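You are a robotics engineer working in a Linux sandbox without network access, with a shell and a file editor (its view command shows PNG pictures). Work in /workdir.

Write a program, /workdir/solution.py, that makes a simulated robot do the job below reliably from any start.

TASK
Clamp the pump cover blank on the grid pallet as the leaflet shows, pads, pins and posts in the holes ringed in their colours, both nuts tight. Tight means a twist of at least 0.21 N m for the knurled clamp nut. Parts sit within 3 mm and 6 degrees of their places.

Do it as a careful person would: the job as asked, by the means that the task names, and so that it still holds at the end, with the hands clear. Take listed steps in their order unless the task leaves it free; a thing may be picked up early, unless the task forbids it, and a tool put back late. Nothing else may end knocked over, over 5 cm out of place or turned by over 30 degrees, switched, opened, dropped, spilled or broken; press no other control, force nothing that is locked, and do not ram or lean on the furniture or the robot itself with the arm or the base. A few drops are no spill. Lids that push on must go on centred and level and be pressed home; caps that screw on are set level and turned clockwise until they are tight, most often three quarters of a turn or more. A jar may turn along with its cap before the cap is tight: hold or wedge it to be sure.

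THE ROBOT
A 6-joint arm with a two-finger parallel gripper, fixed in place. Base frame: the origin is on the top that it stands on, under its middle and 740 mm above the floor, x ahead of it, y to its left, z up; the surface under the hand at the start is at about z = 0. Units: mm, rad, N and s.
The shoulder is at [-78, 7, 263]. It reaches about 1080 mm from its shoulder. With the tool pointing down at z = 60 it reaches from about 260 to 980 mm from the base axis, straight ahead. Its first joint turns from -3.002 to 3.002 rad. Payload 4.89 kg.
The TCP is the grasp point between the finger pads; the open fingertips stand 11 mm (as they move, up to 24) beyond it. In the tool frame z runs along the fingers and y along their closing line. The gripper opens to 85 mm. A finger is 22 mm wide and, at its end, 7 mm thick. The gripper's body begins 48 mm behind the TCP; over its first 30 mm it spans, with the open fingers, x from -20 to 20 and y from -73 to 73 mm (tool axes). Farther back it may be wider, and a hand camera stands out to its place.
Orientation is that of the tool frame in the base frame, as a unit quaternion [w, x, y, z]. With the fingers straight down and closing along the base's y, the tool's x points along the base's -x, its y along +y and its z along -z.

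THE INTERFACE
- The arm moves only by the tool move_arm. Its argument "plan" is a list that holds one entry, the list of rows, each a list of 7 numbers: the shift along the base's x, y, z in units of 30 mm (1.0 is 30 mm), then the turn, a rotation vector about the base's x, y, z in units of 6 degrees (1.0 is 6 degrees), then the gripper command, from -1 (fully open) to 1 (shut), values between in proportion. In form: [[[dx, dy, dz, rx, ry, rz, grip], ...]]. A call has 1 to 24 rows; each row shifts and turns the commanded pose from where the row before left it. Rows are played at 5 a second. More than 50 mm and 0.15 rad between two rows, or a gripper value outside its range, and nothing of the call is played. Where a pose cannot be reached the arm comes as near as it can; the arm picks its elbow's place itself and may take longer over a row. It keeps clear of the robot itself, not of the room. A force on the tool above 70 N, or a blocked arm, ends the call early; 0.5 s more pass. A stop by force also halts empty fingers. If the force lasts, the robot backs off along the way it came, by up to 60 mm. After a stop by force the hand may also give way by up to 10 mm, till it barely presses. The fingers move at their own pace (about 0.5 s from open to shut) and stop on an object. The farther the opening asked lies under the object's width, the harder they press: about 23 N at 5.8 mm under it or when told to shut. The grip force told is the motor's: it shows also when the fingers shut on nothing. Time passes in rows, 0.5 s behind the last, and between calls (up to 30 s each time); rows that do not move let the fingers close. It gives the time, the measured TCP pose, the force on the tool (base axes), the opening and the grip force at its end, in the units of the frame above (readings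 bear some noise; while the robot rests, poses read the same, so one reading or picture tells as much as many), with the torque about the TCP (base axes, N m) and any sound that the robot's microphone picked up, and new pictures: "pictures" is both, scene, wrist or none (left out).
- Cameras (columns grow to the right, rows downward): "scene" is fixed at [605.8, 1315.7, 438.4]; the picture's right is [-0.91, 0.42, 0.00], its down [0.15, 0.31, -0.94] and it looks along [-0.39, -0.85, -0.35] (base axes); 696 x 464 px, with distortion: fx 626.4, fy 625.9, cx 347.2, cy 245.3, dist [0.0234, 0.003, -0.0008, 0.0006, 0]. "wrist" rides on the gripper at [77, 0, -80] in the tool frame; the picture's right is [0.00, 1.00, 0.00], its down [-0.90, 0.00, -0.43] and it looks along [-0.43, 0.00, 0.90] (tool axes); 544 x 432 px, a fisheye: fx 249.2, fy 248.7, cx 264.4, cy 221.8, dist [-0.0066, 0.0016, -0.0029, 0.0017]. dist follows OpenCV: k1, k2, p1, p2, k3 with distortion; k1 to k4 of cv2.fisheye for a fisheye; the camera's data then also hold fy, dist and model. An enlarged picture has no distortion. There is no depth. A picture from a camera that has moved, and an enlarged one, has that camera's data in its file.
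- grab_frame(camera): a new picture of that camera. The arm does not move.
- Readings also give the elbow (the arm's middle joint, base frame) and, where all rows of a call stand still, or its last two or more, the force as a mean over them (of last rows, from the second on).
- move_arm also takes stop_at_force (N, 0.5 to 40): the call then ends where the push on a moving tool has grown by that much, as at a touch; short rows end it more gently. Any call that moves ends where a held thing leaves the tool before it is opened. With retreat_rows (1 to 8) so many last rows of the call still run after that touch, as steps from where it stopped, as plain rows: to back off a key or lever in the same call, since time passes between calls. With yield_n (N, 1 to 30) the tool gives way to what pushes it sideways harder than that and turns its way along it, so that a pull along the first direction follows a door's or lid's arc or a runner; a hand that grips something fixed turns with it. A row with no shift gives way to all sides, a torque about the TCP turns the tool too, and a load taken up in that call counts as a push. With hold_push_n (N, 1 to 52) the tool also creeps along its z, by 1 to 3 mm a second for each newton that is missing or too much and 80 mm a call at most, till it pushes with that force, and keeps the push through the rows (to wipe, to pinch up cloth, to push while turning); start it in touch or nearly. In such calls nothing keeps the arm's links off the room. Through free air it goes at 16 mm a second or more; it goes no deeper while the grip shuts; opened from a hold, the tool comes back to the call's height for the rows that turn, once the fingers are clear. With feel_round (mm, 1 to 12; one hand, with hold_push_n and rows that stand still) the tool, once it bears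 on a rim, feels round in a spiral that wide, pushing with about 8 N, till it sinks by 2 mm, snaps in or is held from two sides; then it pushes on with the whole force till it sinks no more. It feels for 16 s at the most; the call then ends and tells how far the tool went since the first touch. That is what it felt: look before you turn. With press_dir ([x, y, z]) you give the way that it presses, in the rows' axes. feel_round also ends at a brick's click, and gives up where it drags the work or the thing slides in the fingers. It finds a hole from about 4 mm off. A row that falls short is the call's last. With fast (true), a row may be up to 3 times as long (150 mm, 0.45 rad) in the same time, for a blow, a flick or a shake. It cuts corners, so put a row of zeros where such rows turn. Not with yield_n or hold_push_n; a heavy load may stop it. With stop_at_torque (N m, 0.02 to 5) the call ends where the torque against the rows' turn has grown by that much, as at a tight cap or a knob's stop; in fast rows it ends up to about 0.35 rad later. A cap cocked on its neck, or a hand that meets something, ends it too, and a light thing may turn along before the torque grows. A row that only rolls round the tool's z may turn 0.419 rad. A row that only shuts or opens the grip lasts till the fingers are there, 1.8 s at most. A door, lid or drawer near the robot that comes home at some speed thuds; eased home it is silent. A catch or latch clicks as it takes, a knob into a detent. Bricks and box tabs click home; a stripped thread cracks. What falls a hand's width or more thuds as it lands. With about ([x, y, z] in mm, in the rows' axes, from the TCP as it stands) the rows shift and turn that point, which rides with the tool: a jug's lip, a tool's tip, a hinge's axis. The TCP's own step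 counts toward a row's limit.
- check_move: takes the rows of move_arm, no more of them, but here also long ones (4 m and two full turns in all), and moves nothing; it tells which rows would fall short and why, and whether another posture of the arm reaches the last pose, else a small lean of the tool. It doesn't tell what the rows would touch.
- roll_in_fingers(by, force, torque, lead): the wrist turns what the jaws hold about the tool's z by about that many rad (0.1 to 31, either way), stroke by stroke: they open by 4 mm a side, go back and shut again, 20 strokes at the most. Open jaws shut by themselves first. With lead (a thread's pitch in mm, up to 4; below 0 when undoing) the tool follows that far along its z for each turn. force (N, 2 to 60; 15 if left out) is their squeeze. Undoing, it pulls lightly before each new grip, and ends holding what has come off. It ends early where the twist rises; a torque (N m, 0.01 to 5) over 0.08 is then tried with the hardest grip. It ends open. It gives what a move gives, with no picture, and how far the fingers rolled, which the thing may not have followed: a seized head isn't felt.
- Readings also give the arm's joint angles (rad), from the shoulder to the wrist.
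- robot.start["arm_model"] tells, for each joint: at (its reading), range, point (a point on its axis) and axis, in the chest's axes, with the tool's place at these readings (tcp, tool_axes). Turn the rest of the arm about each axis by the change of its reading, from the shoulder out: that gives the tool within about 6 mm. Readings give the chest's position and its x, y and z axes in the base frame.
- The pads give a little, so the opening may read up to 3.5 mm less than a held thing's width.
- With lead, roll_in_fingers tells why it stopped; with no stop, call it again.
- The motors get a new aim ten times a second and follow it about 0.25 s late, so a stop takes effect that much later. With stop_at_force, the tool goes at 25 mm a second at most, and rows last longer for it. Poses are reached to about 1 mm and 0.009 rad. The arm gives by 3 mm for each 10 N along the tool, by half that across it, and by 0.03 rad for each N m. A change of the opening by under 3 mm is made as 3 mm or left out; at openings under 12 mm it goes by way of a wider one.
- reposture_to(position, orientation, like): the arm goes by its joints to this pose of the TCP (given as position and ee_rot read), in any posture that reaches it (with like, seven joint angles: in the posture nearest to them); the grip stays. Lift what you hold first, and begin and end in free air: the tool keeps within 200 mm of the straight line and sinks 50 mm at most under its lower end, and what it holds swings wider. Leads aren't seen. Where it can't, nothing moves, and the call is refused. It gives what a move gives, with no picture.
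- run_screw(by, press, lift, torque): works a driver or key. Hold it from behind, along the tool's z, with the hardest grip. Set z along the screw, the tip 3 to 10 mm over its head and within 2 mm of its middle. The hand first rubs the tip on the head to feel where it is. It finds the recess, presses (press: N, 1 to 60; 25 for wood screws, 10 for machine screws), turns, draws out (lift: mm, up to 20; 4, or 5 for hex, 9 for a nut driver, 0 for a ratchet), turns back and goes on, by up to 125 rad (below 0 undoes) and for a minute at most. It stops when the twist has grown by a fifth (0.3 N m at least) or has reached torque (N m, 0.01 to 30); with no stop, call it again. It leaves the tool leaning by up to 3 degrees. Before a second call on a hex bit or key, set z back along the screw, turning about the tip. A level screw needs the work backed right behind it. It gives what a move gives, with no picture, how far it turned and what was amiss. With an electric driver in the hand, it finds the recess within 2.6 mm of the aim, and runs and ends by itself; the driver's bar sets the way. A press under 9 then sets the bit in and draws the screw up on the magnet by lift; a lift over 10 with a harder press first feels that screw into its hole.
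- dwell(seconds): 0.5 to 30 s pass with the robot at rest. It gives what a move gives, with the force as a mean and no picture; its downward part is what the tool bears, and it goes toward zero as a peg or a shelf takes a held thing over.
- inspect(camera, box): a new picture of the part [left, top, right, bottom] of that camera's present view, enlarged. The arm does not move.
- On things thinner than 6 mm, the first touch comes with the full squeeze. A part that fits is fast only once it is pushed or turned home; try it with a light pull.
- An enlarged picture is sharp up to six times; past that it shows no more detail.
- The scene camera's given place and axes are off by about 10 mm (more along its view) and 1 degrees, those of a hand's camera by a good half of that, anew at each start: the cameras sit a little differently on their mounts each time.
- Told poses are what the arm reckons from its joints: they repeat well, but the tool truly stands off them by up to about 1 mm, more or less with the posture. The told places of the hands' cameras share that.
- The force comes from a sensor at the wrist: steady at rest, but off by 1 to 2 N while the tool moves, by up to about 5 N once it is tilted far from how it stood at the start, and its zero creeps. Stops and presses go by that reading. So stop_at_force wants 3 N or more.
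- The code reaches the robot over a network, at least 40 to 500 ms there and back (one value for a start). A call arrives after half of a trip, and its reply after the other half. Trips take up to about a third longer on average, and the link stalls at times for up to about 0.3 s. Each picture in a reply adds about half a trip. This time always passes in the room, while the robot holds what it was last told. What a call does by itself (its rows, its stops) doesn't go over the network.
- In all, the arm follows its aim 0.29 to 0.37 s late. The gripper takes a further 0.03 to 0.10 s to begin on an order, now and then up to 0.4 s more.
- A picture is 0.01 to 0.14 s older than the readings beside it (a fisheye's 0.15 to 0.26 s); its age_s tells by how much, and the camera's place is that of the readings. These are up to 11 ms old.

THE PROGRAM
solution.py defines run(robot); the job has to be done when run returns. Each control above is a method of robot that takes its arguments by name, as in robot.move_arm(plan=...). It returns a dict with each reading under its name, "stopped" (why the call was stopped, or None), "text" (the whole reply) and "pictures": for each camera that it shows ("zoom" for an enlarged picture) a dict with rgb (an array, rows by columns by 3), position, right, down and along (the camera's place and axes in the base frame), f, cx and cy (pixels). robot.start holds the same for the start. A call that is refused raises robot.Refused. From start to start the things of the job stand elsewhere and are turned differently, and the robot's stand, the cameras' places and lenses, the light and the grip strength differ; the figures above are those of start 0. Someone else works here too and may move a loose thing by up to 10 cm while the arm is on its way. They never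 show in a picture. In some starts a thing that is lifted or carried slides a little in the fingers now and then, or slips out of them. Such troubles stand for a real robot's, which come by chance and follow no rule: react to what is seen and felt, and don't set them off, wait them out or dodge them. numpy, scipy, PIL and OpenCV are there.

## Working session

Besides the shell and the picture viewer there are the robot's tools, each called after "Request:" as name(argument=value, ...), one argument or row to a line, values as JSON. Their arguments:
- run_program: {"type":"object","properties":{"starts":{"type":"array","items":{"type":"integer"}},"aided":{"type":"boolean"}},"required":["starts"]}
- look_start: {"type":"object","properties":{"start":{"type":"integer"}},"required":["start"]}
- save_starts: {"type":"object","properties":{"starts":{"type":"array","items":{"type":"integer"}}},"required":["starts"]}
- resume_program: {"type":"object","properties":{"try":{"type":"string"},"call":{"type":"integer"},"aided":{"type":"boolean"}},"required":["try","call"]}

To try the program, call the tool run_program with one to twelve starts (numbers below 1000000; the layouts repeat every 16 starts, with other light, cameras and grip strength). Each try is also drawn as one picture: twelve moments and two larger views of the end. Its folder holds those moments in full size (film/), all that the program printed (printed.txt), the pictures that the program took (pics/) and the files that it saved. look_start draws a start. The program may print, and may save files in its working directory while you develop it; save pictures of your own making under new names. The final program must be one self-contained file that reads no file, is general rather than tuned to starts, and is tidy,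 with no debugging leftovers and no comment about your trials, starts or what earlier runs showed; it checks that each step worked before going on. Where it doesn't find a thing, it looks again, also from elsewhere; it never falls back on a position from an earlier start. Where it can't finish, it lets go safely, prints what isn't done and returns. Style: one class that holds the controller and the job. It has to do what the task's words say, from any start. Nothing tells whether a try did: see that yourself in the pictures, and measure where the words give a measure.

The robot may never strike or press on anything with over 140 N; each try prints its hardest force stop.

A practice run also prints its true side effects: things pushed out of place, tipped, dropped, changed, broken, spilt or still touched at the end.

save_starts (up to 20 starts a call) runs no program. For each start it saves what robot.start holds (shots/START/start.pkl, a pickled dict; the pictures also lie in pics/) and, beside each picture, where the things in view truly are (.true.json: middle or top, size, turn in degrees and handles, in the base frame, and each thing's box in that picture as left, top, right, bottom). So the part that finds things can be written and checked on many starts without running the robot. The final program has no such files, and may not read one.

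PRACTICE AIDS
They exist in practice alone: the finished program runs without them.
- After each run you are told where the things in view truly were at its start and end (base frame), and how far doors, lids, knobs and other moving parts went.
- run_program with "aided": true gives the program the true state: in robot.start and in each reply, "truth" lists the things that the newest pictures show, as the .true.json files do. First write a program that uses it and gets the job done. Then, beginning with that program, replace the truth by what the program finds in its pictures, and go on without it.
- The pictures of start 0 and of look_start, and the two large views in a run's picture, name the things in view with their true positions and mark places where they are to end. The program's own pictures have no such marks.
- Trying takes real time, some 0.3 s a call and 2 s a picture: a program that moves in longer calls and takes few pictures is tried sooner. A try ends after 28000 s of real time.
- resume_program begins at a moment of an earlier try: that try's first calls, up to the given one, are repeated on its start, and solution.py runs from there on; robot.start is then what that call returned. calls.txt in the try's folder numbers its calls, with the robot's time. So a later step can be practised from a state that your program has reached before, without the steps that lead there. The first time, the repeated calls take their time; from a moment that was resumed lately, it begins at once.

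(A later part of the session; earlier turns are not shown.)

```bash
cd /workdir; cut -c1-400 runs/005_start0/printed.txt | head -50; ls runs/005_start0/pics; cat runs/005_start0/pics/*zoom.json | head -c 400
```

```text
/workdir/runs/005_start0 ['NOTES.md', 'shots', 'solution.py', 'm_wrist0.png', 'pics'] 3.13.15 (main, Aug  5 2026, 12:25:43) [GCC 15.3.0]
go [178 450 330] err [ 0.  -0.3 -0.1] [ 0.002  0.004 -0.002] None 2.1 [1.021, -0.07, 0.0, 1.937, 1.868, 1.567, 1.021] 85.2
time: 2.1
position: [178.0, 449.7, 329.9]
ee_rot: [-0.002, 0.001, 1.0, 0.001]
contact_force: [-0.5, 0.4, 0.4]
moment: [-0.07, -0.08, 0.01]
width: 85.2
grasp_force: 0.2
joint angles: [1.021, -0.07, 0.0, 1.937, 1.868, 1.567, 1.021]
elbow: [38.9, -22.0, 686.9]
joints allow a turn about the tool's z of: [1.92, -4.014]
chest position: [-0.0, -0.1, 263.1]
chest axes: [[1.0, -0.0001, 0.0], [0.0001, 1.0, 0.0], [0.0, 0.0, 1.0]]
go [178 450 330] err [-0.4 -0.1 -0.1] [ 0.     0.    -0.002] None 3.2 [1.023, -0.07, 0.0, 1.937, 1.868, 1.571, 1.025] 85.2
go [178 450 330] err [-0.2  0.8  0. ] [-0.004 -0.008  0.008] None 4.2 [1.028, -0.066, 0.0, 1.934, 1.869, 1.58, 1.021] 85.2
go [148. 450. 170.] err [-0.2 -0.7  0.2] [ 0.004 -0.002 -0.002] None 6.0 [1.08, 0.131, 0.0, 2.21, 2.342, 1.571, 1.082] 85.2
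go [148. 450. 170.] err [0.2 0.1 0.4] [-0.004  0.002 -0.002] None 7.1 [1.08, 0.134, 0.0, 2.201, 2.33, 1.571, 1.082] 85.2
[148.3, 450.1, 170.3] [-0.001, 0.001, 1.0, -0.002]
taken
{'position': array([ 71. , 450.3, 250.9]), 'right': array([ 0.0014,  1.    , -0.0031]), 'down': array([ 0.9035, -0.    ,  0.4286]), 'along': array([ 0.4286, -0.0033, -0.9035]), 'f': 414.3, 'cx': 270.3, 'cy': 282.0, 'age_s': 0.194}
go [178. 420. 170.] err [ 0.7  0.2 -0.2] [-0.0014  0.0014  0.0014] None 12.2 [0.984, 0.086, 0.0, 2.26, 2.344, 1.573, -0.588] 85.2
go [178. 420. 170.] err [-0.6  0.5  0. ] [-0.0014  0.0014  0.    ] None 13.2 [0.988, 0.086, 0.0, 2.26, 2.344, 1.573, -0.585] 85.2
[177.4, 420.5, 170.0] [-0.001, -0.707, 0.707, 0.0]
taken
{'position': array([177.1, 343.4, 250.6]), 'right': array([-1.e+00,  1.e-04,  5.e-04]), 'down': array([3.000e-04, 9.032e-01, 4.293e-01]), 'along': array([-4.000e-04,  4.293e-01, -9.032e-01]), 'f': 414.3, 'cx': 270.3, 'cy': 282.0, 'age_s': 0.202}
go [208. 450. 170.] err [-0.6  0.2  0.2] [-0.002  0.002  0.   ] None 18.4 [0.969, 0.166, 0.0, 2.162, 2.327, 1.571, -2.175] 85.2
go [208. 450. 170.] err [ 0.5 -0.2  0. ] [-0.002  0.    -0.002] None 19.4 [0.965, 0.166, 0.0, 2.164, 2.328, 1.571, -2.175] 85.2
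[208.4, 449.8, 170.0] [0.001, 1.0, -0.001, 0.0]
taken
{'position': array([284.8, 449.2, 250.4]), 'right': array([-0.0017, -1.    ,  0.    ]), 'down': array([-0.9023,  0.0015,  0.431 ]), 'along': array([-4.310e-01,  8.000e-04, -9.023e-01]), 'f': 414.3, 'cx': 270.3, 'cy': 282.0, 'age_s': 0.203}
go [178 450 200] err [ 0.5 -0.4  0.2] [ 0.0014 -0.0071  0.0028] None 24.5 [1.025, 0.091, 0.0, 2.154, 2.248, 1.576, -0.552] 85.2
-0.5 64.0 0.1 25.8 [178.5, 449.6, 200.1]
0 42.0 0.0 27.0 [178.6, 449.6, 200.1]
0.3 30.0 0.2 28.2 [178.6, 449.6, 200.0]
0.5 21.2 0.1 29.5 [178.6, 449.6, 200.0]
0.6 17.2 0.1 30.6 [178.6, 449.6, 199.9]
0.8 8.0 0.1 31.8 [178.6, 449.6, 199.9]
1 0.0 17.8 33.1 [178.6, 449.6, 199.9]
-1 85.2 0.1 34.8 [178.6, 449.6, 199.8]
[197, 128, 30] {'stopped': None, 'text': "would fall short: row 1, 2 (row 1: the arm would meet the robot's body; short by 161.0 mm and 0.0 rad; no clear posture reaches the last pose from here; it does with the tool turned by [-0.524, 0.0, 0.0] rad about the base axes)", 'would fall short': "row 1, 2 (row 1: the arm would meet the robot's body; short by 161.0 mm and 0.0 rad; no clear posture reac
[247, -44, 30] {'stopped': None, 'text': "would fall short: row 1, 2 (row 1: the arm would meet the robot's body; short by 316.0 mm and 0.0 rad; another posture of the arm reaches the last pose)", 'would fall short': "row 1, 2 (row 1: the arm would meet the robot's body; short by 316.0 mm and 0.0 rad; another posture of the arm reaches the last pose)", 'pictures': {}}
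[75, -239, 30] {'stopped': None, 'text': "would fall short: row 1, 2 (row 1: the arm would meet the robot's body; short by 555.0 mm and 0.0 rad; no clear posture reaches the last pose from here; it does with the tool turned by [0.0, 0.262, 0.0] rad about the base axes)", 'would fall short': "row 1, 2 (row 1: the arm would meet the robot's body; short by 555.0 mm and 0.0 rad; no clear posture reach
[-52, -277, 30] {'stopped': None, 'text': "would fall short: row 1, 2 (row 1: the arm would meet the robot's body; short by 624.0 mm and 0.0 rad; no clear posture reaches the last pose from here; it does with the tool turned by [0.367, 0.367, 0.0] rad about the base axes)", 'would fall short': "row 1, 2 (row 1: the arm would meet the robot's body; short by 624.0 mm and 0.0 rad; no clear posture re
[886, -241, 40] {'stopped': None, 'text': 'every row is in reach', 'every row is in reach': '', 'pictures': {}}
[907, -245, 40] {'stopped': None, 'text': 'every row is in reach', 'every row is in reach': '', 'pictures': {}}
[383, -839, 30] {'stopped': None, 'text': "would fall short: row 1, 2 (row 1: the arm would meet the robot's body; short by 977.0 mm and 0.0 rad; another posture of the arm reaches the last pose)", 'would fall short': "row 1, 2 (row 1: the arm would meet the robot's body; short by 977.0 mm and 0.0 rad; another posture of the arm reaches the last pose)", 'pictures': {}}
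[164, -893, 30] {'stopped': None, 'text': "would fall short: row 1, 2 (row 1: the arm would meet the robot's body; short by 1190.0 mm and 0.0 rad; no clear posture reaches the last pose from here; it does with the tool turned by [-0.192, -0.192, 0.0] rad about the base axes)", 'would fall short': "row 1, 2 (row 1: the arm would meet the robot's body; short by 1190.0 mm and 0.0 rad; no clear postur
000_scene.json
000_scene.png
000_wrist.json
000_wrist.png
008_wrist.json
008_wrist.png
009_zoom.json
009_zoom.png
014_wrist.json
014_wrist.png
015_zoom.json
015_zoom.png
020_wrist.json
020_wrist.png
021_zoom.json
021_zoom.png
027_wrist.json
027_wrist.png
031_wrist.json
031_wrist.png
{"position": [71.0, 450.3, 250.9], "right": [0.0014, 1.0, -0.0031], "down": [0.9035, -0.0, 0.4286], "along": [0.4286, -0.0033, -0.9035], "f": 414.3, "cx": 270.3, "cy": 282.0, "age_s": 0.194}{"position": [177.1, 343.4, 250.6], "right": [-1.0, 0.0001, 0.0005], "down": [0.0003, 0.9032, 0.4293], "along": [-0.0004, 0.4293, -0.9032], "f": 414.3, "cx": 270.3, "cy": 282.0, "age_s": 0.202}{"position": [284
```

View /workdir/runs/005_start0/pics/009_zoom.png

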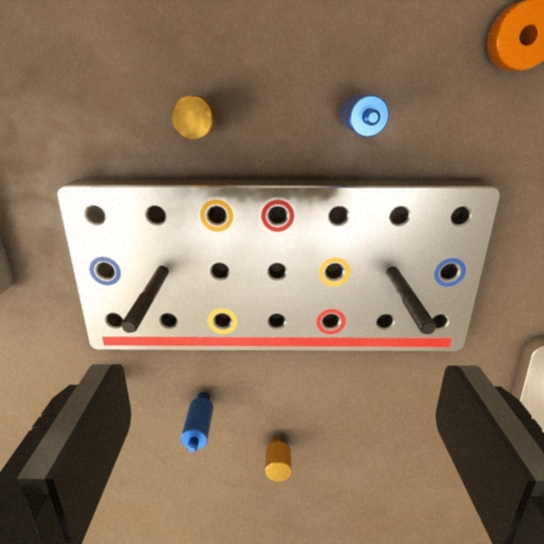

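```bash
cd /workdir/runs/005_start0/pics; python3 -c "
import cv2,numpy as np
a=[cv2.imread(f) for f in ['008_wrist.png','027_wrist.png']]
cv2.imwrite('/workdir/t.png',np.hstack(a))
print(cv2.imread('009_zoom.png').shape)
"
```

```text
(544, 544, 3)
```

View /workdir/t.png

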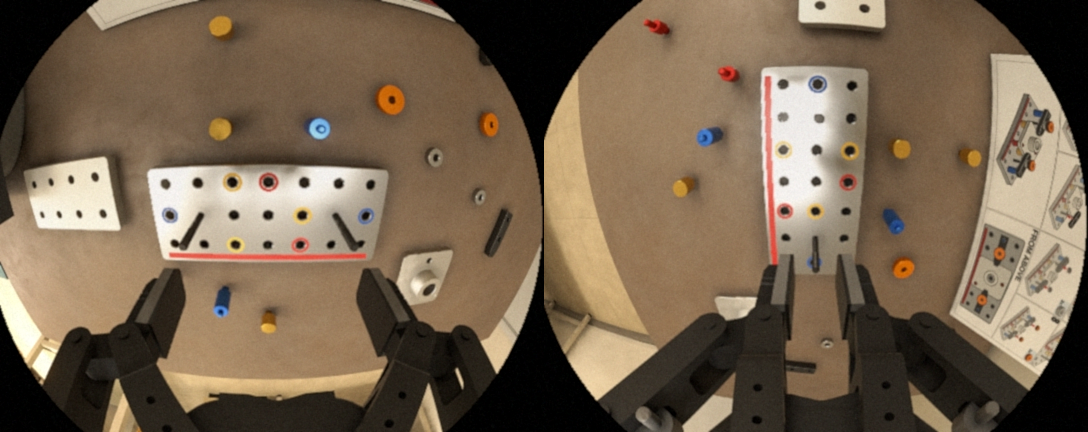

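```bash
cd /workdir; cat > solution.py <<'EOF'
import numpy as np, pickle, os, sys, time, re
from scipy.spatial.transform import Rotation as Rot
def rot(r):
    q=r['ee_rot']; return Rot.from_quat([q[1],q[2],q[3],q[0]]).as_matrix()
def down(yaw,tilt=0):
    return Rot.from_euler('z',yaw,degrees=True).as_matrix()@np.diag([-1.,1,-1])@Rot.from_euler('y',tilt,degrees=True).as_matrix()
def run(robot):
    r=robot.start
    p0=np.array(r['position']); a0=np.degrees(np.arctan2(p0[1],p0[0]))
    t0=time.time()
    for z in (30,150):
      for th in range(-120,61,15):
        out=[]
        for rel in (-120,-90,-45,0,45,90,135,180):
            e=np.array([np.cos(np.radians(th)),np.sin(np.radians(th)),0])
            pts=[p0]+[np.array([520*np.cos(np.radians(a)),520*np.sin(np.radians(a)),330]) for a in np.linspace(a0,th,4)[1:]]
            yaw=th+rel
            rows=[list((pts[i+1]-pts[i])/30)+[0,0,yaw/18,0] for i in range(3)]
            rows.append([0,0,(z-330)/30,0,0,0,0])
            rows.append(list(-e*420/30)+[0,0,0,0])
            t=robot.check_move(plan=[rows])['text']
            m=re.search(r'\(row (\d+): (.*?); short by ([\d.]+) mm',t)
            out.append('%s:%d%s'%(rel,100+float(m.group(3)),'' if m.group(1)=='5' and 'body' in m.group(2) else '('+m.group(1)+m.group(2)[:25]+')') if m else t[:60])
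        print(z,th,' '.join(out))
    print(time.time()-t0)
EOF
```

```text
(no output)
```

Request:
run_program(
  starts=[3],
)

```text
start 3: the program ran to its end; ended at 11 s after 208 calls; force stops 0; side effects: none; picture: runs/006_start3/film.png
truly, at the start (base frame, mm): rest pad middle [720.0, -79.0, 16.0], turned 41.0 degrees; rest pad middle [608.0, -340.0, 16.0], turned 40.0 degrees; rest pad middle [766.0, -128.0, 16.0], turned 3.0 degrees; locating pin middle [562.0, -320.0, 24.0], turned 89.0 degrees; locating pin middle [828.0, -148.0, 24.0], turned -34.0 degrees; heel post middle [907.0, -245.0, 26.0], turned -44.0 degrees; heel post middle [658.0, -354.0, 26.0], turned -173.0 degrees; pump cover blank middle [235.0, -236.0, 17.0], turned -155.0 degrees; clamp arm middle [168.0, -485.0, 8.0], turned -129.0 degrees; thick washer middle [522.0, -359.0, 5.0], turned -141.0 degrees; clamp arm middle [108.0, -244.0, 8.0], turned -54.0 degrees; thick washer middle [431.0, -126.0, 5.0], turned 103.0 degrees; knurled clamp nut middle [329.0, -255.0, 7.0], turned -98.0 degrees; knurled clamp nut middle [377.0, -91.0, 7.0], turned -16.0 degrees; grid pallet middle [500.0, -222.0, 42.0], turned 180.0 degrees; pin holder middle [760.0, -250.0, 9.0], turned 180.0 degrees
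truly, at the end (base frame, mm): rest pad middle [720.0, -79.0, 16.0], turned 41.0 degrees; rest pad middle [608.0, -340.0, 16.0], turned 40.0 degrees; rest pad middle [766.0, -128.0, 16.0], turned 3.0 degrees; locating pin middle [562.0, -320.0, 24.0], turned 89.0 degrees; locating pin middle [828.0, -148.0, 24.0], turned -34.0 degrees; heel post middle [907.0, -245.0, 26.0], turned -44.0 degrees; heel post middle [658.0, -354.0, 26.0], turned -173.0 degrees; pump cover blank middle [235.0, -236.0, 17.0], turned -155.0 degrees; clamp arm middle [168.0, -485.0, 8.0], turned -129.0 degrees; thick washer middle [522.0, -359.0, 5.0], turned -141.0 degrees; clamp arm middle [108.0, -244.0, 8.0], turned -54.0 degrees; thick washer middle [431.0, -126.0, 5.0], turned 103.0 degrees; knurled clamp nut middle [329.0, -255.0, 7.0], turned -98.0 degrees; knurled clamp nut middle [377.0, -91.0, 7.0], turned -16.0 degrees; grid pallet middle [500.0, -222.0, 42.0], turned 180.0 degrees; pin holder middle [760.0, -250.0, 9.0], turned 180.0 degrees
0:341 -45:341 0:342 45:344 90:345 135:345 180:122(3joint 6 at its end (1 is )
30 0 -120:345 -90:344 -45:344 0:344 45:345 90:347 135:348 180:106(3joint 6 at its end (1 is )
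30 15 -120:342 -90:341 -45:341 0:341 45:342 90:344 135:345 180:109(3joint 6 at its end (1 is )
30 30 -120:335 -90:335 -45:333 0:333 45:335 90:336 135:338 180:120(3joint 6 at its end (1 is )
30 45 -120:325 -90:323 -45:322 0:323 45:325 90:326 135:326 180:129(3joint 6 at its end (1 is )
30 60 -120:310 -90:309 -45:309 0:309 45:310 90:311 135:313 180:138(3joint 6 at its end (1 is )
150 -120 -120:349(3the arm would meet the ro) -90:347(3the arm would meet the ro) -45:346(3the arm would meet the ro) 0:345(3the arm would meet the ro) 45:345(3the arm would meet the ro) 90:346(3the arm would meet the ro) 135:346(3the arm would meet the ro) 180:348(3the arm would meet the ro)
150 -105 -120:218(3the arm would meet the ro) -90:216(3the arm would meet the ro) -45:216(3the arm would meet the ro) 0:214(3the arm would meet the ro) 45:214(3the arm would meet the ro) 90:216(3the arm would meet the ro) 135:217(3the arm would meet the ro) 180:241(3joint 6 at its end (1 is )
150 -90 -120:115(4the arm would meet the ro) -90:115(4the arm would meet the ro) -45:115(4the arm would meet the ro) 0:113(4the arm would meet the ro) 45:111(4the arm would meet the ro) 90:111(4the arm would meet the ro) 135:113(4the arm would meet the ro) 180:224(3joint 6 at its end (1 is )
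150 -75 -120:379 -90:377 -45:373 0:368 45:354 90:368 135:376 180:204(3joint 6 at its end (1 is )
150 -60 -120:253 -90:252 -45:253 0:253 45:256 90:258 135:296(5joint 6 at its end (1 is ) 180:183(3joint 6 at its end (1 is )
150 -45 -120:268 -90:268 -45:268 0:268 45:271 90:272 135:298(5joint 6 at its end (1 is ) 180:162(3joint 6 at its end (1 is )
150 -30 -120:279 -90:278 -45:278 0:279 45:281 90:282 135:292(5joint 6 at its end (1 is ) 180:141(3joint 6 at its end (1 is )
150 -15 -120:287 -90:287 -45:287 0:287 45:288 90:291 135:291 180:122(3joint 6 at its end (1 is )
150 0 -120:290 -90:288 -45:290 0:290 45:291 90:293 135:294 180:106(3joint 6 at its end (1 is )
150 15 -120:287 -90:287 -45:287 0:287 45:288 90:291 135:291 180:109(3joint 6 at its end (1 is )
150 30 -120:281 -90:279 -45:278 0:279 45:281 90:282 135:284 180:120(3joint 6 at its end (1 is )
150 45 -120:269 -90:268 -45:266 0:268 45:269 90:271 135:272 180:129(3joint 6 at its end (1 is )
150 60 -120:304 -90:304 -45:303 0:304 45:304 90:306 135:306 180:138(3joint 6 at its end (1 is )
105.48658967018127
```

```bash
cd /workdir; head -9 runs/006_start3/printed.txt | sed 's/the arm would meet the ro/B/g; s/joint 6 at its end (1 is /J6/g'; python3 -c "
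import pickle
s=pickle.load(open('shots/3/start.pkl','rb'));print(s['arm_model'])
import json,numpy as np
for i in range(16):
    T={}
    for c in ('scene','wrist'):
        for x in json.load(open(f'shots/{i}/pics/000_{c}.true.json'))['things']:
            T[(x['name'],tuple(x['centre']))]=x
    print(i,[(x['name'].split()[-1],x['centre'][:2],int(np.hypot(x['centre'][0]-60,x['centre'][1]))) for x in T.values() if np.hypot(x['centre'][0]-60,x['centre'][1])<310])
"
```

```text
30 -120 -120:349(3B) -90:347(3B) -45:346(3B) 0:345(3B) 45:345(3B) 90:346(3B) 135:346(3B) 180:348(3B)
30 -105 -120:218(3B) -90:216(3B) -45:216(3B) 0:214(3B) 45:214(3B) 90:216(3B) 135:217(3B) 180:241(3J6)
30 -90 -120:236(4B) -90:236(4B) -45:234(4B) 0:233(4B) 45:231(4B) 90:231(4B) 135:233(4B) 180:224(3J6)
30 -75 -120:373 -90:371 -45:370 0:368 45:368 90:371 135:373 180:204(3J6)
30 -60 -120:330 -90:332 -45:309 0:309 45:312 90:333 135:313 180:183(3J6)
30 -45 -120:323 -90:323 -45:322 0:323 45:325 90:326 135:326 180:162(3J6)
30 -30 -120:335 -90:333 -45:333 0:333 45:336 90:338 135:338 180:141(3J6)
30 -15 -120:342 -90:341 -45:341 0:342 45:344 90:345 135:345 180:122(3J6)
30 0 -120:345 -90:344 -45:344 0:344 45:345 90:347 135:348 180:106(3J6)
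{'at': [-0.16703, 0.21555, 0.0, 1.81654, 2.02703, 1.57708, -0.16458], 'range': [[-2.96706, 2.96706], [-1.65806, 1.95477], [0.0, 0.0], [0.03491, 2.86234], [-1.15192, 4.76475], [-2.96706, 2.96706], [-3.05433, 3.05433]], 'point': [[60.0, 0.0, 0.0], [82.9, 136.1, 0.0], [82.9, 136.1, 0.0], [150.8, -8.2, 415.2], [496.9, -66.6, 240.7], [518.1, 58.7, 240.7], [616.0, 41.5, 140.2]], 'axis': [[0.0, 0.0, 1.0], [0.1663, 0.9861, 0.0], [0.0, 0.0, 0.0], [0.1663, 0.9861, 0.0], [-0.1663, -0.9861, 0.0], [-0.9861, 0.1663, 0.0052], [-0.0062, -0.0053, -1.0]], 'slides': [False, False, False, False, False, False, False], 'tcp': [615.2, 40.7, -1.9], 'tool_axes': [[-1.0, 0.0025, 0.0062], [0.0024, 1.0, -0.0053], [-0.0062, -0.0053, -1.0]]}
0 []
1 [('blank', [197.0, -204.0], 245), ('arm', [74.0, -269.0], 269), ('nut', [347.0, -25.0], 288)]
2 [('blank', [270.0, -90.0], 228), ('arm', [166.0, -122.0], 161), ('nut', [195.0, -271.0], 302)]
3 [('blank', [235.0, -236.0], 293), ('arm', [108.0, -244.0], 248)]
4 [('blank', [197.0, 128.0], 187), ('arm', [326.0, -23.0], 266), ('arm', [174.0, -141.0], 181), ('nut', [289.0, -169.0], 284)]
5 [('post', [301.0, -136.0], 276)]
6 [('blank', [234.0, -136.0], 220), ('arm', [93.0, -290.0], 291)]
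7 [('blank', [210.0, -141.0], 205), ('arm', [76.0, -262.0], 262)]
8 [('blank', [247.0, -44.0], 192), ('arm', [196.0, -173.0], 220), ('nut', [279.0, 178.0], 282)]
9 [('blank', [251.0, -115.0], 222), ('arm', [171.0, -240.0], 264), ('nut', [239.0, -239.0], 298)]
10 [('blank', [279.0, -96.0], 239), ('arm', [168.0, -70.0], 128), ('nut', [265.0, -232.0], 309)]
11 [('blank', [232.0, -124.0], 212), ('arm', [81.0, -263.0], 263), ('nut', [133.0, -269.0], 278)]
12 [('blank', [195.0, -220.0], 258), ('arm', [75.0, -239.0], 239)]
13 [('blank', [196.0, -178.0], 224), ('arm', [83.0, -263.0], 264), ('arm', [-52.0, -277.0], 298)]
14 [('blank', [219.0, -192.0], 249), ('arm', [7.0, -280.0], 284)]
15 [('blank', [194.0, 115.0], 176), ('arm', [282.0, -32.0], 224), ('nut', [264.0, -196.0], 282), ('nut', [257.0, 237.0], 308)]
```

```bash
cd /workdir; python3 -c "
import cv2,numpy as np
a=[cv2.imread(f'shots/{i}/pics/000_scene.png') for i in (5,16,14,15,18,26)]
cv2.imwrite('/workdir/t.png',np.vstack([np.hstack(a[:2]),np.hstack(a[2:4]),np.hstack(a[4:])]))
"
```

```text
(no output)
```

View /workdir/t.png

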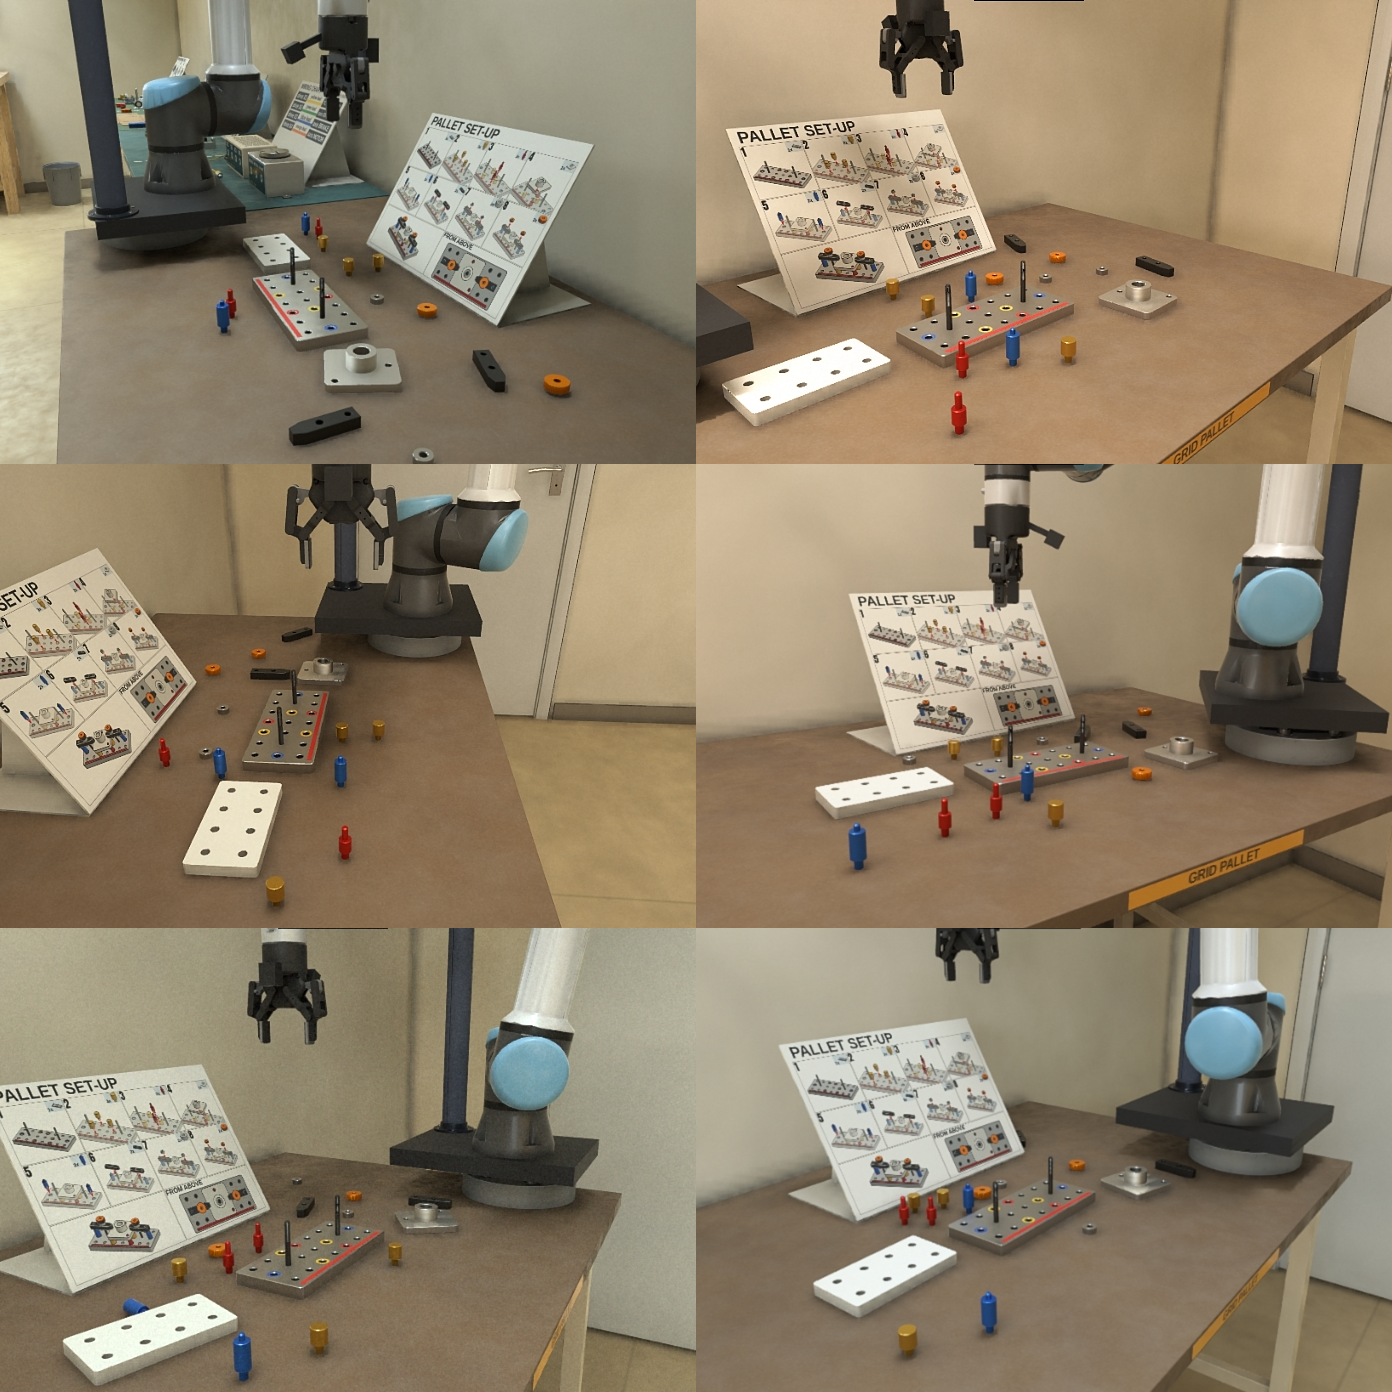

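```bash
cd /workdir
cat > devlib.py <<'EOF'
import numpy as np, pickle
from scipy.spatial.transform import Rotation as Rot
def rot(r):
    q=r['ee_rot']; return Rot.from_quat([q[1],q[2],q[3],q[0]]).as_matrix()
def down(yaw,tilt=0,roll=0):
    return Rot.from_euler('z',yaw,degrees=True).as_matrix()@np.diag([-1.,1,-1])@Rot.from_euler('YX',[tilt,roll],degrees=True).as_matrix()
CAM_P=np.array([77,0,-80.3]); CAM_R=np.array([[0,1,0],[-0.9028,0,-0.430],[-0.430,0,0.9028]]).T
class Dev:
    def __init__(s,robot):
        s.robot=robot; s.r=robot.start; s.p=np.array(s.r['position']); s.R=rot(s.r); s.g=-1; s.shots=[]
    def go(s,p,R=None,g=None,step=45,hold=0,**k):
        R=s.R if R is None else R; s.g=s.g if g is None else g
        p=np.array(p,float); d=p-s.p; w=Rot.from_matrix(R@s.R.T).as_rotvec()
        n=int(max(1,np.ceil(np.linalg.norm(d)/step),np.ceil(np.linalg.norm(w)/0.14)))
        rows=[list(d/n/30)+list(np.degrees(w)/n/6)+[s.g]]*n+[[0]*6+[s.g]]*hold
        for i in range(0,len(rows),24):
            s.r=s.robot.move_arm(plan=[rows[i:i+24]],**k)
            if s.r['stopped']: break
        s.p,s.R=p,R
        if s.r['stopped']:
            print('STOP',s.r['stopped']); s.p=np.array(s.r['position'])
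        return s.r
    def say(s,tag=''):
        r=s.r; print(tag,'cmd',np.round(s.p,2),'err',np.round(r['position']-s.p,2),'F',r['contact_force'],'M',r['moment'],'w',r['width'],r['grasp_force'],'t',r['time'])
    def zoom(s,pt,rad,tag=''):
        c=s.p+s.R@CAM_P; M=s.R@CAM_R; v=M.T@(np.array(pt)-c); d=np.linalg.norm(v)
        th=np.arctan2(np.hypot(*v[:2]),v[2]); uv=np.array([264.4,221.8])+249*th*v[:2]/max(1e-9,np.hypot(*v[:2]))
        h=max(45.4,249*np.arctan(rad/d))
        box=[int(max(0,uv[0]-h)),int(max(0,uv[1]-h)),int(min(544,uv[0]+h)),int(min(432,uv[1]+h))]
        z=s.robot.inspect(camera='wrist',box=box)['pictures']['zoom']
        s.keep(z,tag); return z
    def frame(s,tag=''):
        z=s.robot.grab_frame(camera='wrist')['pictures']['wrist']; s.keep(z,tag); return z
    def keep(s,z,tag):
        s.shots.append(dict(tag=tag,pic=z,p=s.p.copy(),R=s.R.copy(),read={k:v for k,v in s.r.items() if k not in('pictures','truth')}))
    def save(s): pickle.dump(s.shots,open('shots.pkl','wb'))
EOF
cat > solution.py <<'EOF'
import sys; sys.path.insert(0,'/workdir')
from devlib import *
def run(robot):
    d=Dev(robot); T=robot.start['truth']
    P=np.array([178,450,20.])
    d.go([178,450,330],down(0))
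    rng=np.random.default_rng(0)
    for yaw in (0,45,90,135,180,-45):
        for k in range(4):
            R=down(yaw,[0,0,15,-10][k])
            p=P+[0,0,[150,110,130,150][k]]+down(yaw)@np.array([[-50,-30,-60,0][k],0,0])+rng.uniform(-10,10,3)
            d.go(p,R,hold=1); d.say(); d.zoom(P,130,'pallet')
    for t in T:
        if t['name'].split()[-1] in ('pallet','leaflet'): continue
        if t['centre'][0]<100 and 'nut' not in t['name'] or t['centre'][:2]in([356,253],[148,741],[48,732]): continue
        c=np.array(t['centre']); rad=max(t['size'])*0.7
        d.go([d.p[0],d.p[1],170]); 
        R=down(90)
        d.go(np.r_[c[:2],170],R)
        for off in (-77,0,50):
            d.go(np.r_[c[:2],115 if off!=50 else 115]+R@np.array([off,0,0]),R,hold=1); d.zoom(c,rad,t['name'])
    d.save()
EOF
```

```text
(no output)
```

Request:
run_program(
  starts=[0],
  aided=true,
)

```text
start 0: the program ran to its end; ended at 110 s after 105 calls; force stops 0; side effects: pallet setup leaflet is still touched; picture: runs/007_start0/film.png
truly, at the start (base frame, mm): rest pad middle [331.0, 452.0, 16.0], turned 111.0 degrees; rest pad middle [87.0, 407.0, 16.0], turned 93.0 degrees; rest pad middle [-9.0, 408.0, 16.0], turned -173.0 degrees; locating pin middle [356.0, 253.0, 24.0], turned -84.0 degrees; locating pin middle [265.0, 330.0, 24.0], turned 139.0 degrees; heel post middle [85.0, 491.0, 26.0], turned 0.0 degrees; heel post middle [287.0, 395.0, 26.0], turned 129.0 degrees; pump cover blank middle [278.0, 673.0, 17.0], turned 93.0 degrees; clamp arm middle [206.0, 821.0, 8.0], turned 170.0 degrees; thick washer middle [105.0, 641.0, 5.0], turned 89.0 degrees; clamp arm middle [-69.0, 734.0, 8.0], turned 157.0 degrees; thick washer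 middle [148.0, 741.0, 5.0], turned 32.0 degrees; knurled clamp nut middle [48.0, 732.0, 7.0], turned -123.0 degrees; knurled clamp nut middle [50.0, 572.0, 7.0], turned 159.0 degrees; pallet leaflet middle [-155.0, 469.0, 133.0], turned 94.0 degrees; grid pallet middle [178.0, 450.0, 42.0], turned 90.0 degrees
truly, at the end (base frame, mm): rest pad middle [331.0, 452.0, 16.0], turned 111.0 degrees; rest pad middle [87.0, 407.0, 16.0], turned 93.0 degrees; rest pad middle [-9.0, 408.0, 16.0], turned -173.0 degrees; locating pin middle [356.0, 253.0, 24.0], turned -84.0 degrees; locating pin middle [265.0, 330.0, 24.0], turned 139.0 degrees; heel post middle [85.0, 491.0, 26.0], turned 0.0 degrees; heel post middle [287.0, 395.0, 26.0], turned 129.0 degrees; pump cover blank middle [278.0, 673.0, 17.0], turned 93.0 degrees; clamp arm middle [206.0, 821.0, 8.0], turned 170.0 degrees; thick washer middle [105.0, 641.0, 5.0], turned 89.0 degrees; clamp arm middle [-69.0, 734.0, 8.0], turned 157.0 degrees; thick washer middle [148.0, 741.0, 5.0], turned 32.0 degrees; knurled clamp nut middle [48.0, 732.0, 7.0], turned -123.0 degrees; knurled clamp nut middle [50.0, 572.0, 7.0], turned 159.0 degrees; pallet leaflet middle [-186.0, 459.0, 133.0], turned 95.0 degrees; grid pallet middle [178.0, 450.0, 42.0], turned 90.0 degrees
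.36] F [0.5, -0.4, 0.6] M [0.07, 0.07, 0.01] w 85.2 0.0 t 5.4
 cmd [240.13 454.59 150.87] err [-0.13 -0.39 -0.27] F [0.4, -0.8, -0.4] M [0.1, 0.05, -0.02] w 85.2 0.1 t 7.2
 cmd [186.7  456.32 160.05] err [-0.1  -0.32 -0.15] F [0.4, 0.5, -0.3] M [-0.06, 0.06, -0.02] w 85.2 0.2 t 9.4
 cmd [220.5  476.03 174.59] err [-0.6   0.27  0.01] F [0.3, -0.5, 0.4] M [0.06, 0.03, 0.0] w 85.2 0.0 t 12.0
 cmd [192.73 478.48 130.83] err [-0.63 -0.18 -0.53] F [0.5, -0.1, 0.1] M [0.02, 0.08, 0.02] w 85.2 0.1 t 13.8
 cmd [216.42 490.88 140.57] err [-0.62  0.62 -0.17] F [0.6, -0.9, -0.1] M [0.13, 0.07, -0.03] w 85.2 0.2 t 15.6
 cmd [170.49 453.41 172.94] err [-0.79 -0.61  0.36] F [0.6, 0.2, 0.2] M [-0.03, 0.11, 0.01] w 85.2 0.1 t 17.8
 cmd [180.31 497.67 179.94] err [-1.01 -0.37 -0.24] F [0.0, -0.9, 0.7] M [0.1, 0.0, 0.0] w 85.2 0.1 t 20.4
 cmd [187.62 483.71 133.01] err [-1.12 -0.71 -0.21] F [0.3, 0.1, 0.5] M [-0.02, 0.05, 0.02] w 85.2 0.0 t 22.2
 cmd [181.77 507.78 142.7 ] err [-1.07 -0.78  0.1 ] F [0.4, -1.4, -0.3] M [0.19, 0.04, -0.01] w 85.2 0.0 t 23.9
 cmd [182.43 450.51 166.2 ] err [-1.13 -0.21 -0.1 ] F [0.1, 0.1, -0.3] M [0.0, 0.03, 0.0] w 85.2 0.0 t 26.1
 cmd [142.36 493.15 178.68] err [-0.66 -0.15 -0.38] F [0.4, -0.4, -0.1] M [0.07, 0.05, 0.01] w 85.2 0.2 t 28.7
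 cmd [153.94 472.64 126.44] err [-0.84 -0.34 -0.34] F [0.2, 0.4, 0.4] M [-0.06, 0.02, 0.03] w 85.2 0.1 t 30.6
 cmd [137.46 489.18 147.83] err [-0.66 -0.28  0.47] F [0.0, -0.9, -0.4] M [0.13, 0.0, 0.02] w 85.2 0.0 t 32.4
 cmd [185.81 444.54 172.46] err [-0.81 -0.34  0.34] F [0.0, 0.2, 0.3] M [-0.04, -0.01, 0.01] w 85.2 0.1 t 34.5
 cmd [119.68 456.65 175.74] err [-0.38 -0.95 -0.24] F [0.4, -0.2, -0.1] M [0.04, 0.06, 0.01] w 85.2 0.2 t 37.1
 cmd [142.79 457.53 121.17] err [-0.99 -1.03  0.03] F [-0.1, 0.4, 0.4] M [-0.06, -0.02, 0.02] w 85.2 0.0 t 38.9
 cmd [114.72 443.01 149.01] err [-0.62 -1.31 -0.51] F [1.1, -0.1, -0.3] M [0.03, 0.16, 0.0] w 85.2 0.0 t 40.7
 cmd [183.93 444.61 161.04] err [-0.03 -0.51  0.46] F [0.1, 0.5, -0.1] M [-0.09, 0.01, 0.01] w 85.2 0.0 t 42.9
 cmd [211.45 408.61 161.82] err [-18.75  23.19  -0.82] F [0.6, 0.1, -0.4] M [-0.01, 0.09, 0.0] w 85.2 0.0 t 45.5
 cmd [200.82 424.76 133.44] err [-19.12  23.04  -1.24] F [0.1, -0.7, 0.6] M [0.11, -0.02, 0.01] w 85.2 0.0 t 47.1
 cmd [214.42 416.42 147.3 ] err [-30.12  30.28 -11.7 ] F [0.8, -0.1, -0.8] M [0.0, 0.11, 0.0] w 85.2 0.1 t 48.4
 cmd [170.11 452.58 178.54] err [-30.51  30.02 -11.34] F [0.4, -0.9, -0.2] M [0.13, 0.03, 0.01] w 85.2 0.1 t 50.7
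```

```bash
cd /workdir; python3 -c "
import pickle,numpy as np,cv2
S=pickle.load(open('runs/007_start0/shots.pkl','rb'))
for i in (19,20,21,22,23,24): print(S[i]['read']['text'].replace('\n',' | ')[:700])
ims=[cv2.resize(s['pic']['rgb'][...,::-1],(272,272),interpolation=cv2.INTER_AREA) for s in S]
print(len(ims),[s['pic']['rgb'].shape for s in S[20:30]])
ims=ims[0:24:2]+ims[24:]
while len(ims)%6: ims.append(ims[0]*0)
cv2.imwrite('t.png',np.vstack([np.hstack(ims[i:i+6]) for i in range(0,len(ims),6)]))
"
```

```text
time: 42.9 | position: [183.9, 444.1, 161.5] | ee_rot: [-0.002, 0.996, 0.001, -0.088] | contact_force: [0.1, 0.5, -0.1] | moment: [-0.09, 0.01, 0.01] | width: 85.2 | grasp_force: 0.0 | joint angles: [0.925, 0.171, 0.0, 2.166, 2.232, 1.428, -2.227] | elbow: [98.0, 61.8, 682.0] | joints allow a turn about the tool's z of: [5.236, -0.698] | chest position: [-0.0, -0.1, 263.1] | chest axes: [[1.0, -0.0001, 0.0], [0.0001, 1.0, 0.0], [0.0, 0.0, 1.0]]
time: 45.5 | position: [192.7, 431.8, 161.0] | ee_rot: [0.002, 0.908, 0.413, -0.063] | contact_force: [0.6, 0.1, -0.4] | moment: [-0.01, 0.09, 0.0] | width: 85.2 | grasp_force: 0.0 | joint angles: [0.939, 0.166, 0.0, 2.164, 2.217, 1.511, -3.061] | elbow: [96.1, 61.0, 681.9] | out of reach, approached as far as the arm can: row 7 (row 7: joint 6 at its end (1 is at the shoulder); short by 4.0 mm and 0.122 rad) | joints allow a turn about the tool's z of: [6.109, 0.0] | chest position: [-0.0, -0.1, 263.1] | chest axes: [[1.0, 0.0, 0.0], [0.0, 1.0, 0.0], [0.0, 0.0, 1.0]]
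time: 47.1 | position: [181.7, 447.8, 132.2] | ee_rot: [0.002, 0.908, 0.413, -0.064] | contact_force: [0.1, -0.7, 0.6] | moment: [0.11, -0.02, 0.01] | width: 85.2 | grasp_force: 0.0 | joint angles: [0.977, 0.25, 0.0, 2.161, 2.297, 1.508, -3.021] | elbow: [112.9, 91.0, 675.0] | joints allow a turn about the tool's z of: [5.934, 0.0] | chest position: [-0.0, -0.1, 263.1] | chest axes: [[1.0, 0.0, 0.0], [0.0, 1.0, 0.0], [0.0, 0.0, 1.0]]
time: 48.4 | position: [184.3, 446.7, 135.6] | ee_rot: [-0.023, 0.907, 0.414, -0.074] | contact_force: [0.8, -0.1, -0.8] | moment: [0.0, 0.11, 0.0] | width: 85.2 | grasp_force: 0.1 | joint angles: [0.944, 0.234, 0.0, 2.175, 2.302, 1.457, -3.061] | elbow: [112.0, 84.0, 677.1] | out of reach, approached as far as the arm can: row 1 (row 1: joint 6 at its end (1 is at the shoulder); short by 6.0 mm and 0.07 rad) | joints allow a turn about the tool's z of: [6.109, 0.0] | chest position: [-0.0, -0.1, 263.1] | chest axes: [[1.0, 0.0, 0.0], [0.0, 1.0, 0.0], [0.0, 0.0, 1.0]]
time: 50.7 | position: [139.6, 482.6, 167.2] | ee_rot: [0.174, 0.902, 0.394, 0.004] | contact_force: [0.4, -0.9, -0.2] | moment: [0.13, 0.03, 0.01] | width: 85.2 | grasp_force: 0.1 | joint angles: [1.25, 0.335, 0.0, 1.908, 1.984, 1.808, -2.686] | elbow: [98.0, 135.0, 664.2] | joints allow a turn about the tool's z of: [5.76, -0.349] | chest position: [-0.0, -0.1, 263.1] | chest axes: [[1.0, 0.0001, 0.0], [-0.0001, 1.0, 0.0], [0.0, 0.0, 1.0]]
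time: 55.1 | position: [162.8, 559.7, 103.6] | ee_rot: [0.176, 0.818, 0.547, 0.019] | contact_force: [0.6, -1.1, 0.6] | moment: [0.17, 0.1, 0.03] | width: 85.2 | grasp_force: 0.0 | joint angles: [1.278, 0.571, 0.0, 1.761, 2.131, 1.866, -3.014] | elbow: [120.3, 222.1, 621.1] | joints allow a turn about the tool's z of: [5.934, 0.0] | chest position: [-0.0, -0.1, 263.1] | chest axes: [[1.0, 0.0, 0.0], [0.0, 1.0, 0.0], [0.0, 0.0, 1.0]]
45 [(544, 544, 3), (544, 544, 3), (544, 544, 3), (544, 544, 3), (544, 544, 3), (544, 544, 3), (544, 544, 3), (544, 544, 3), (544, 544, 3), (544, 544, 3)]
```

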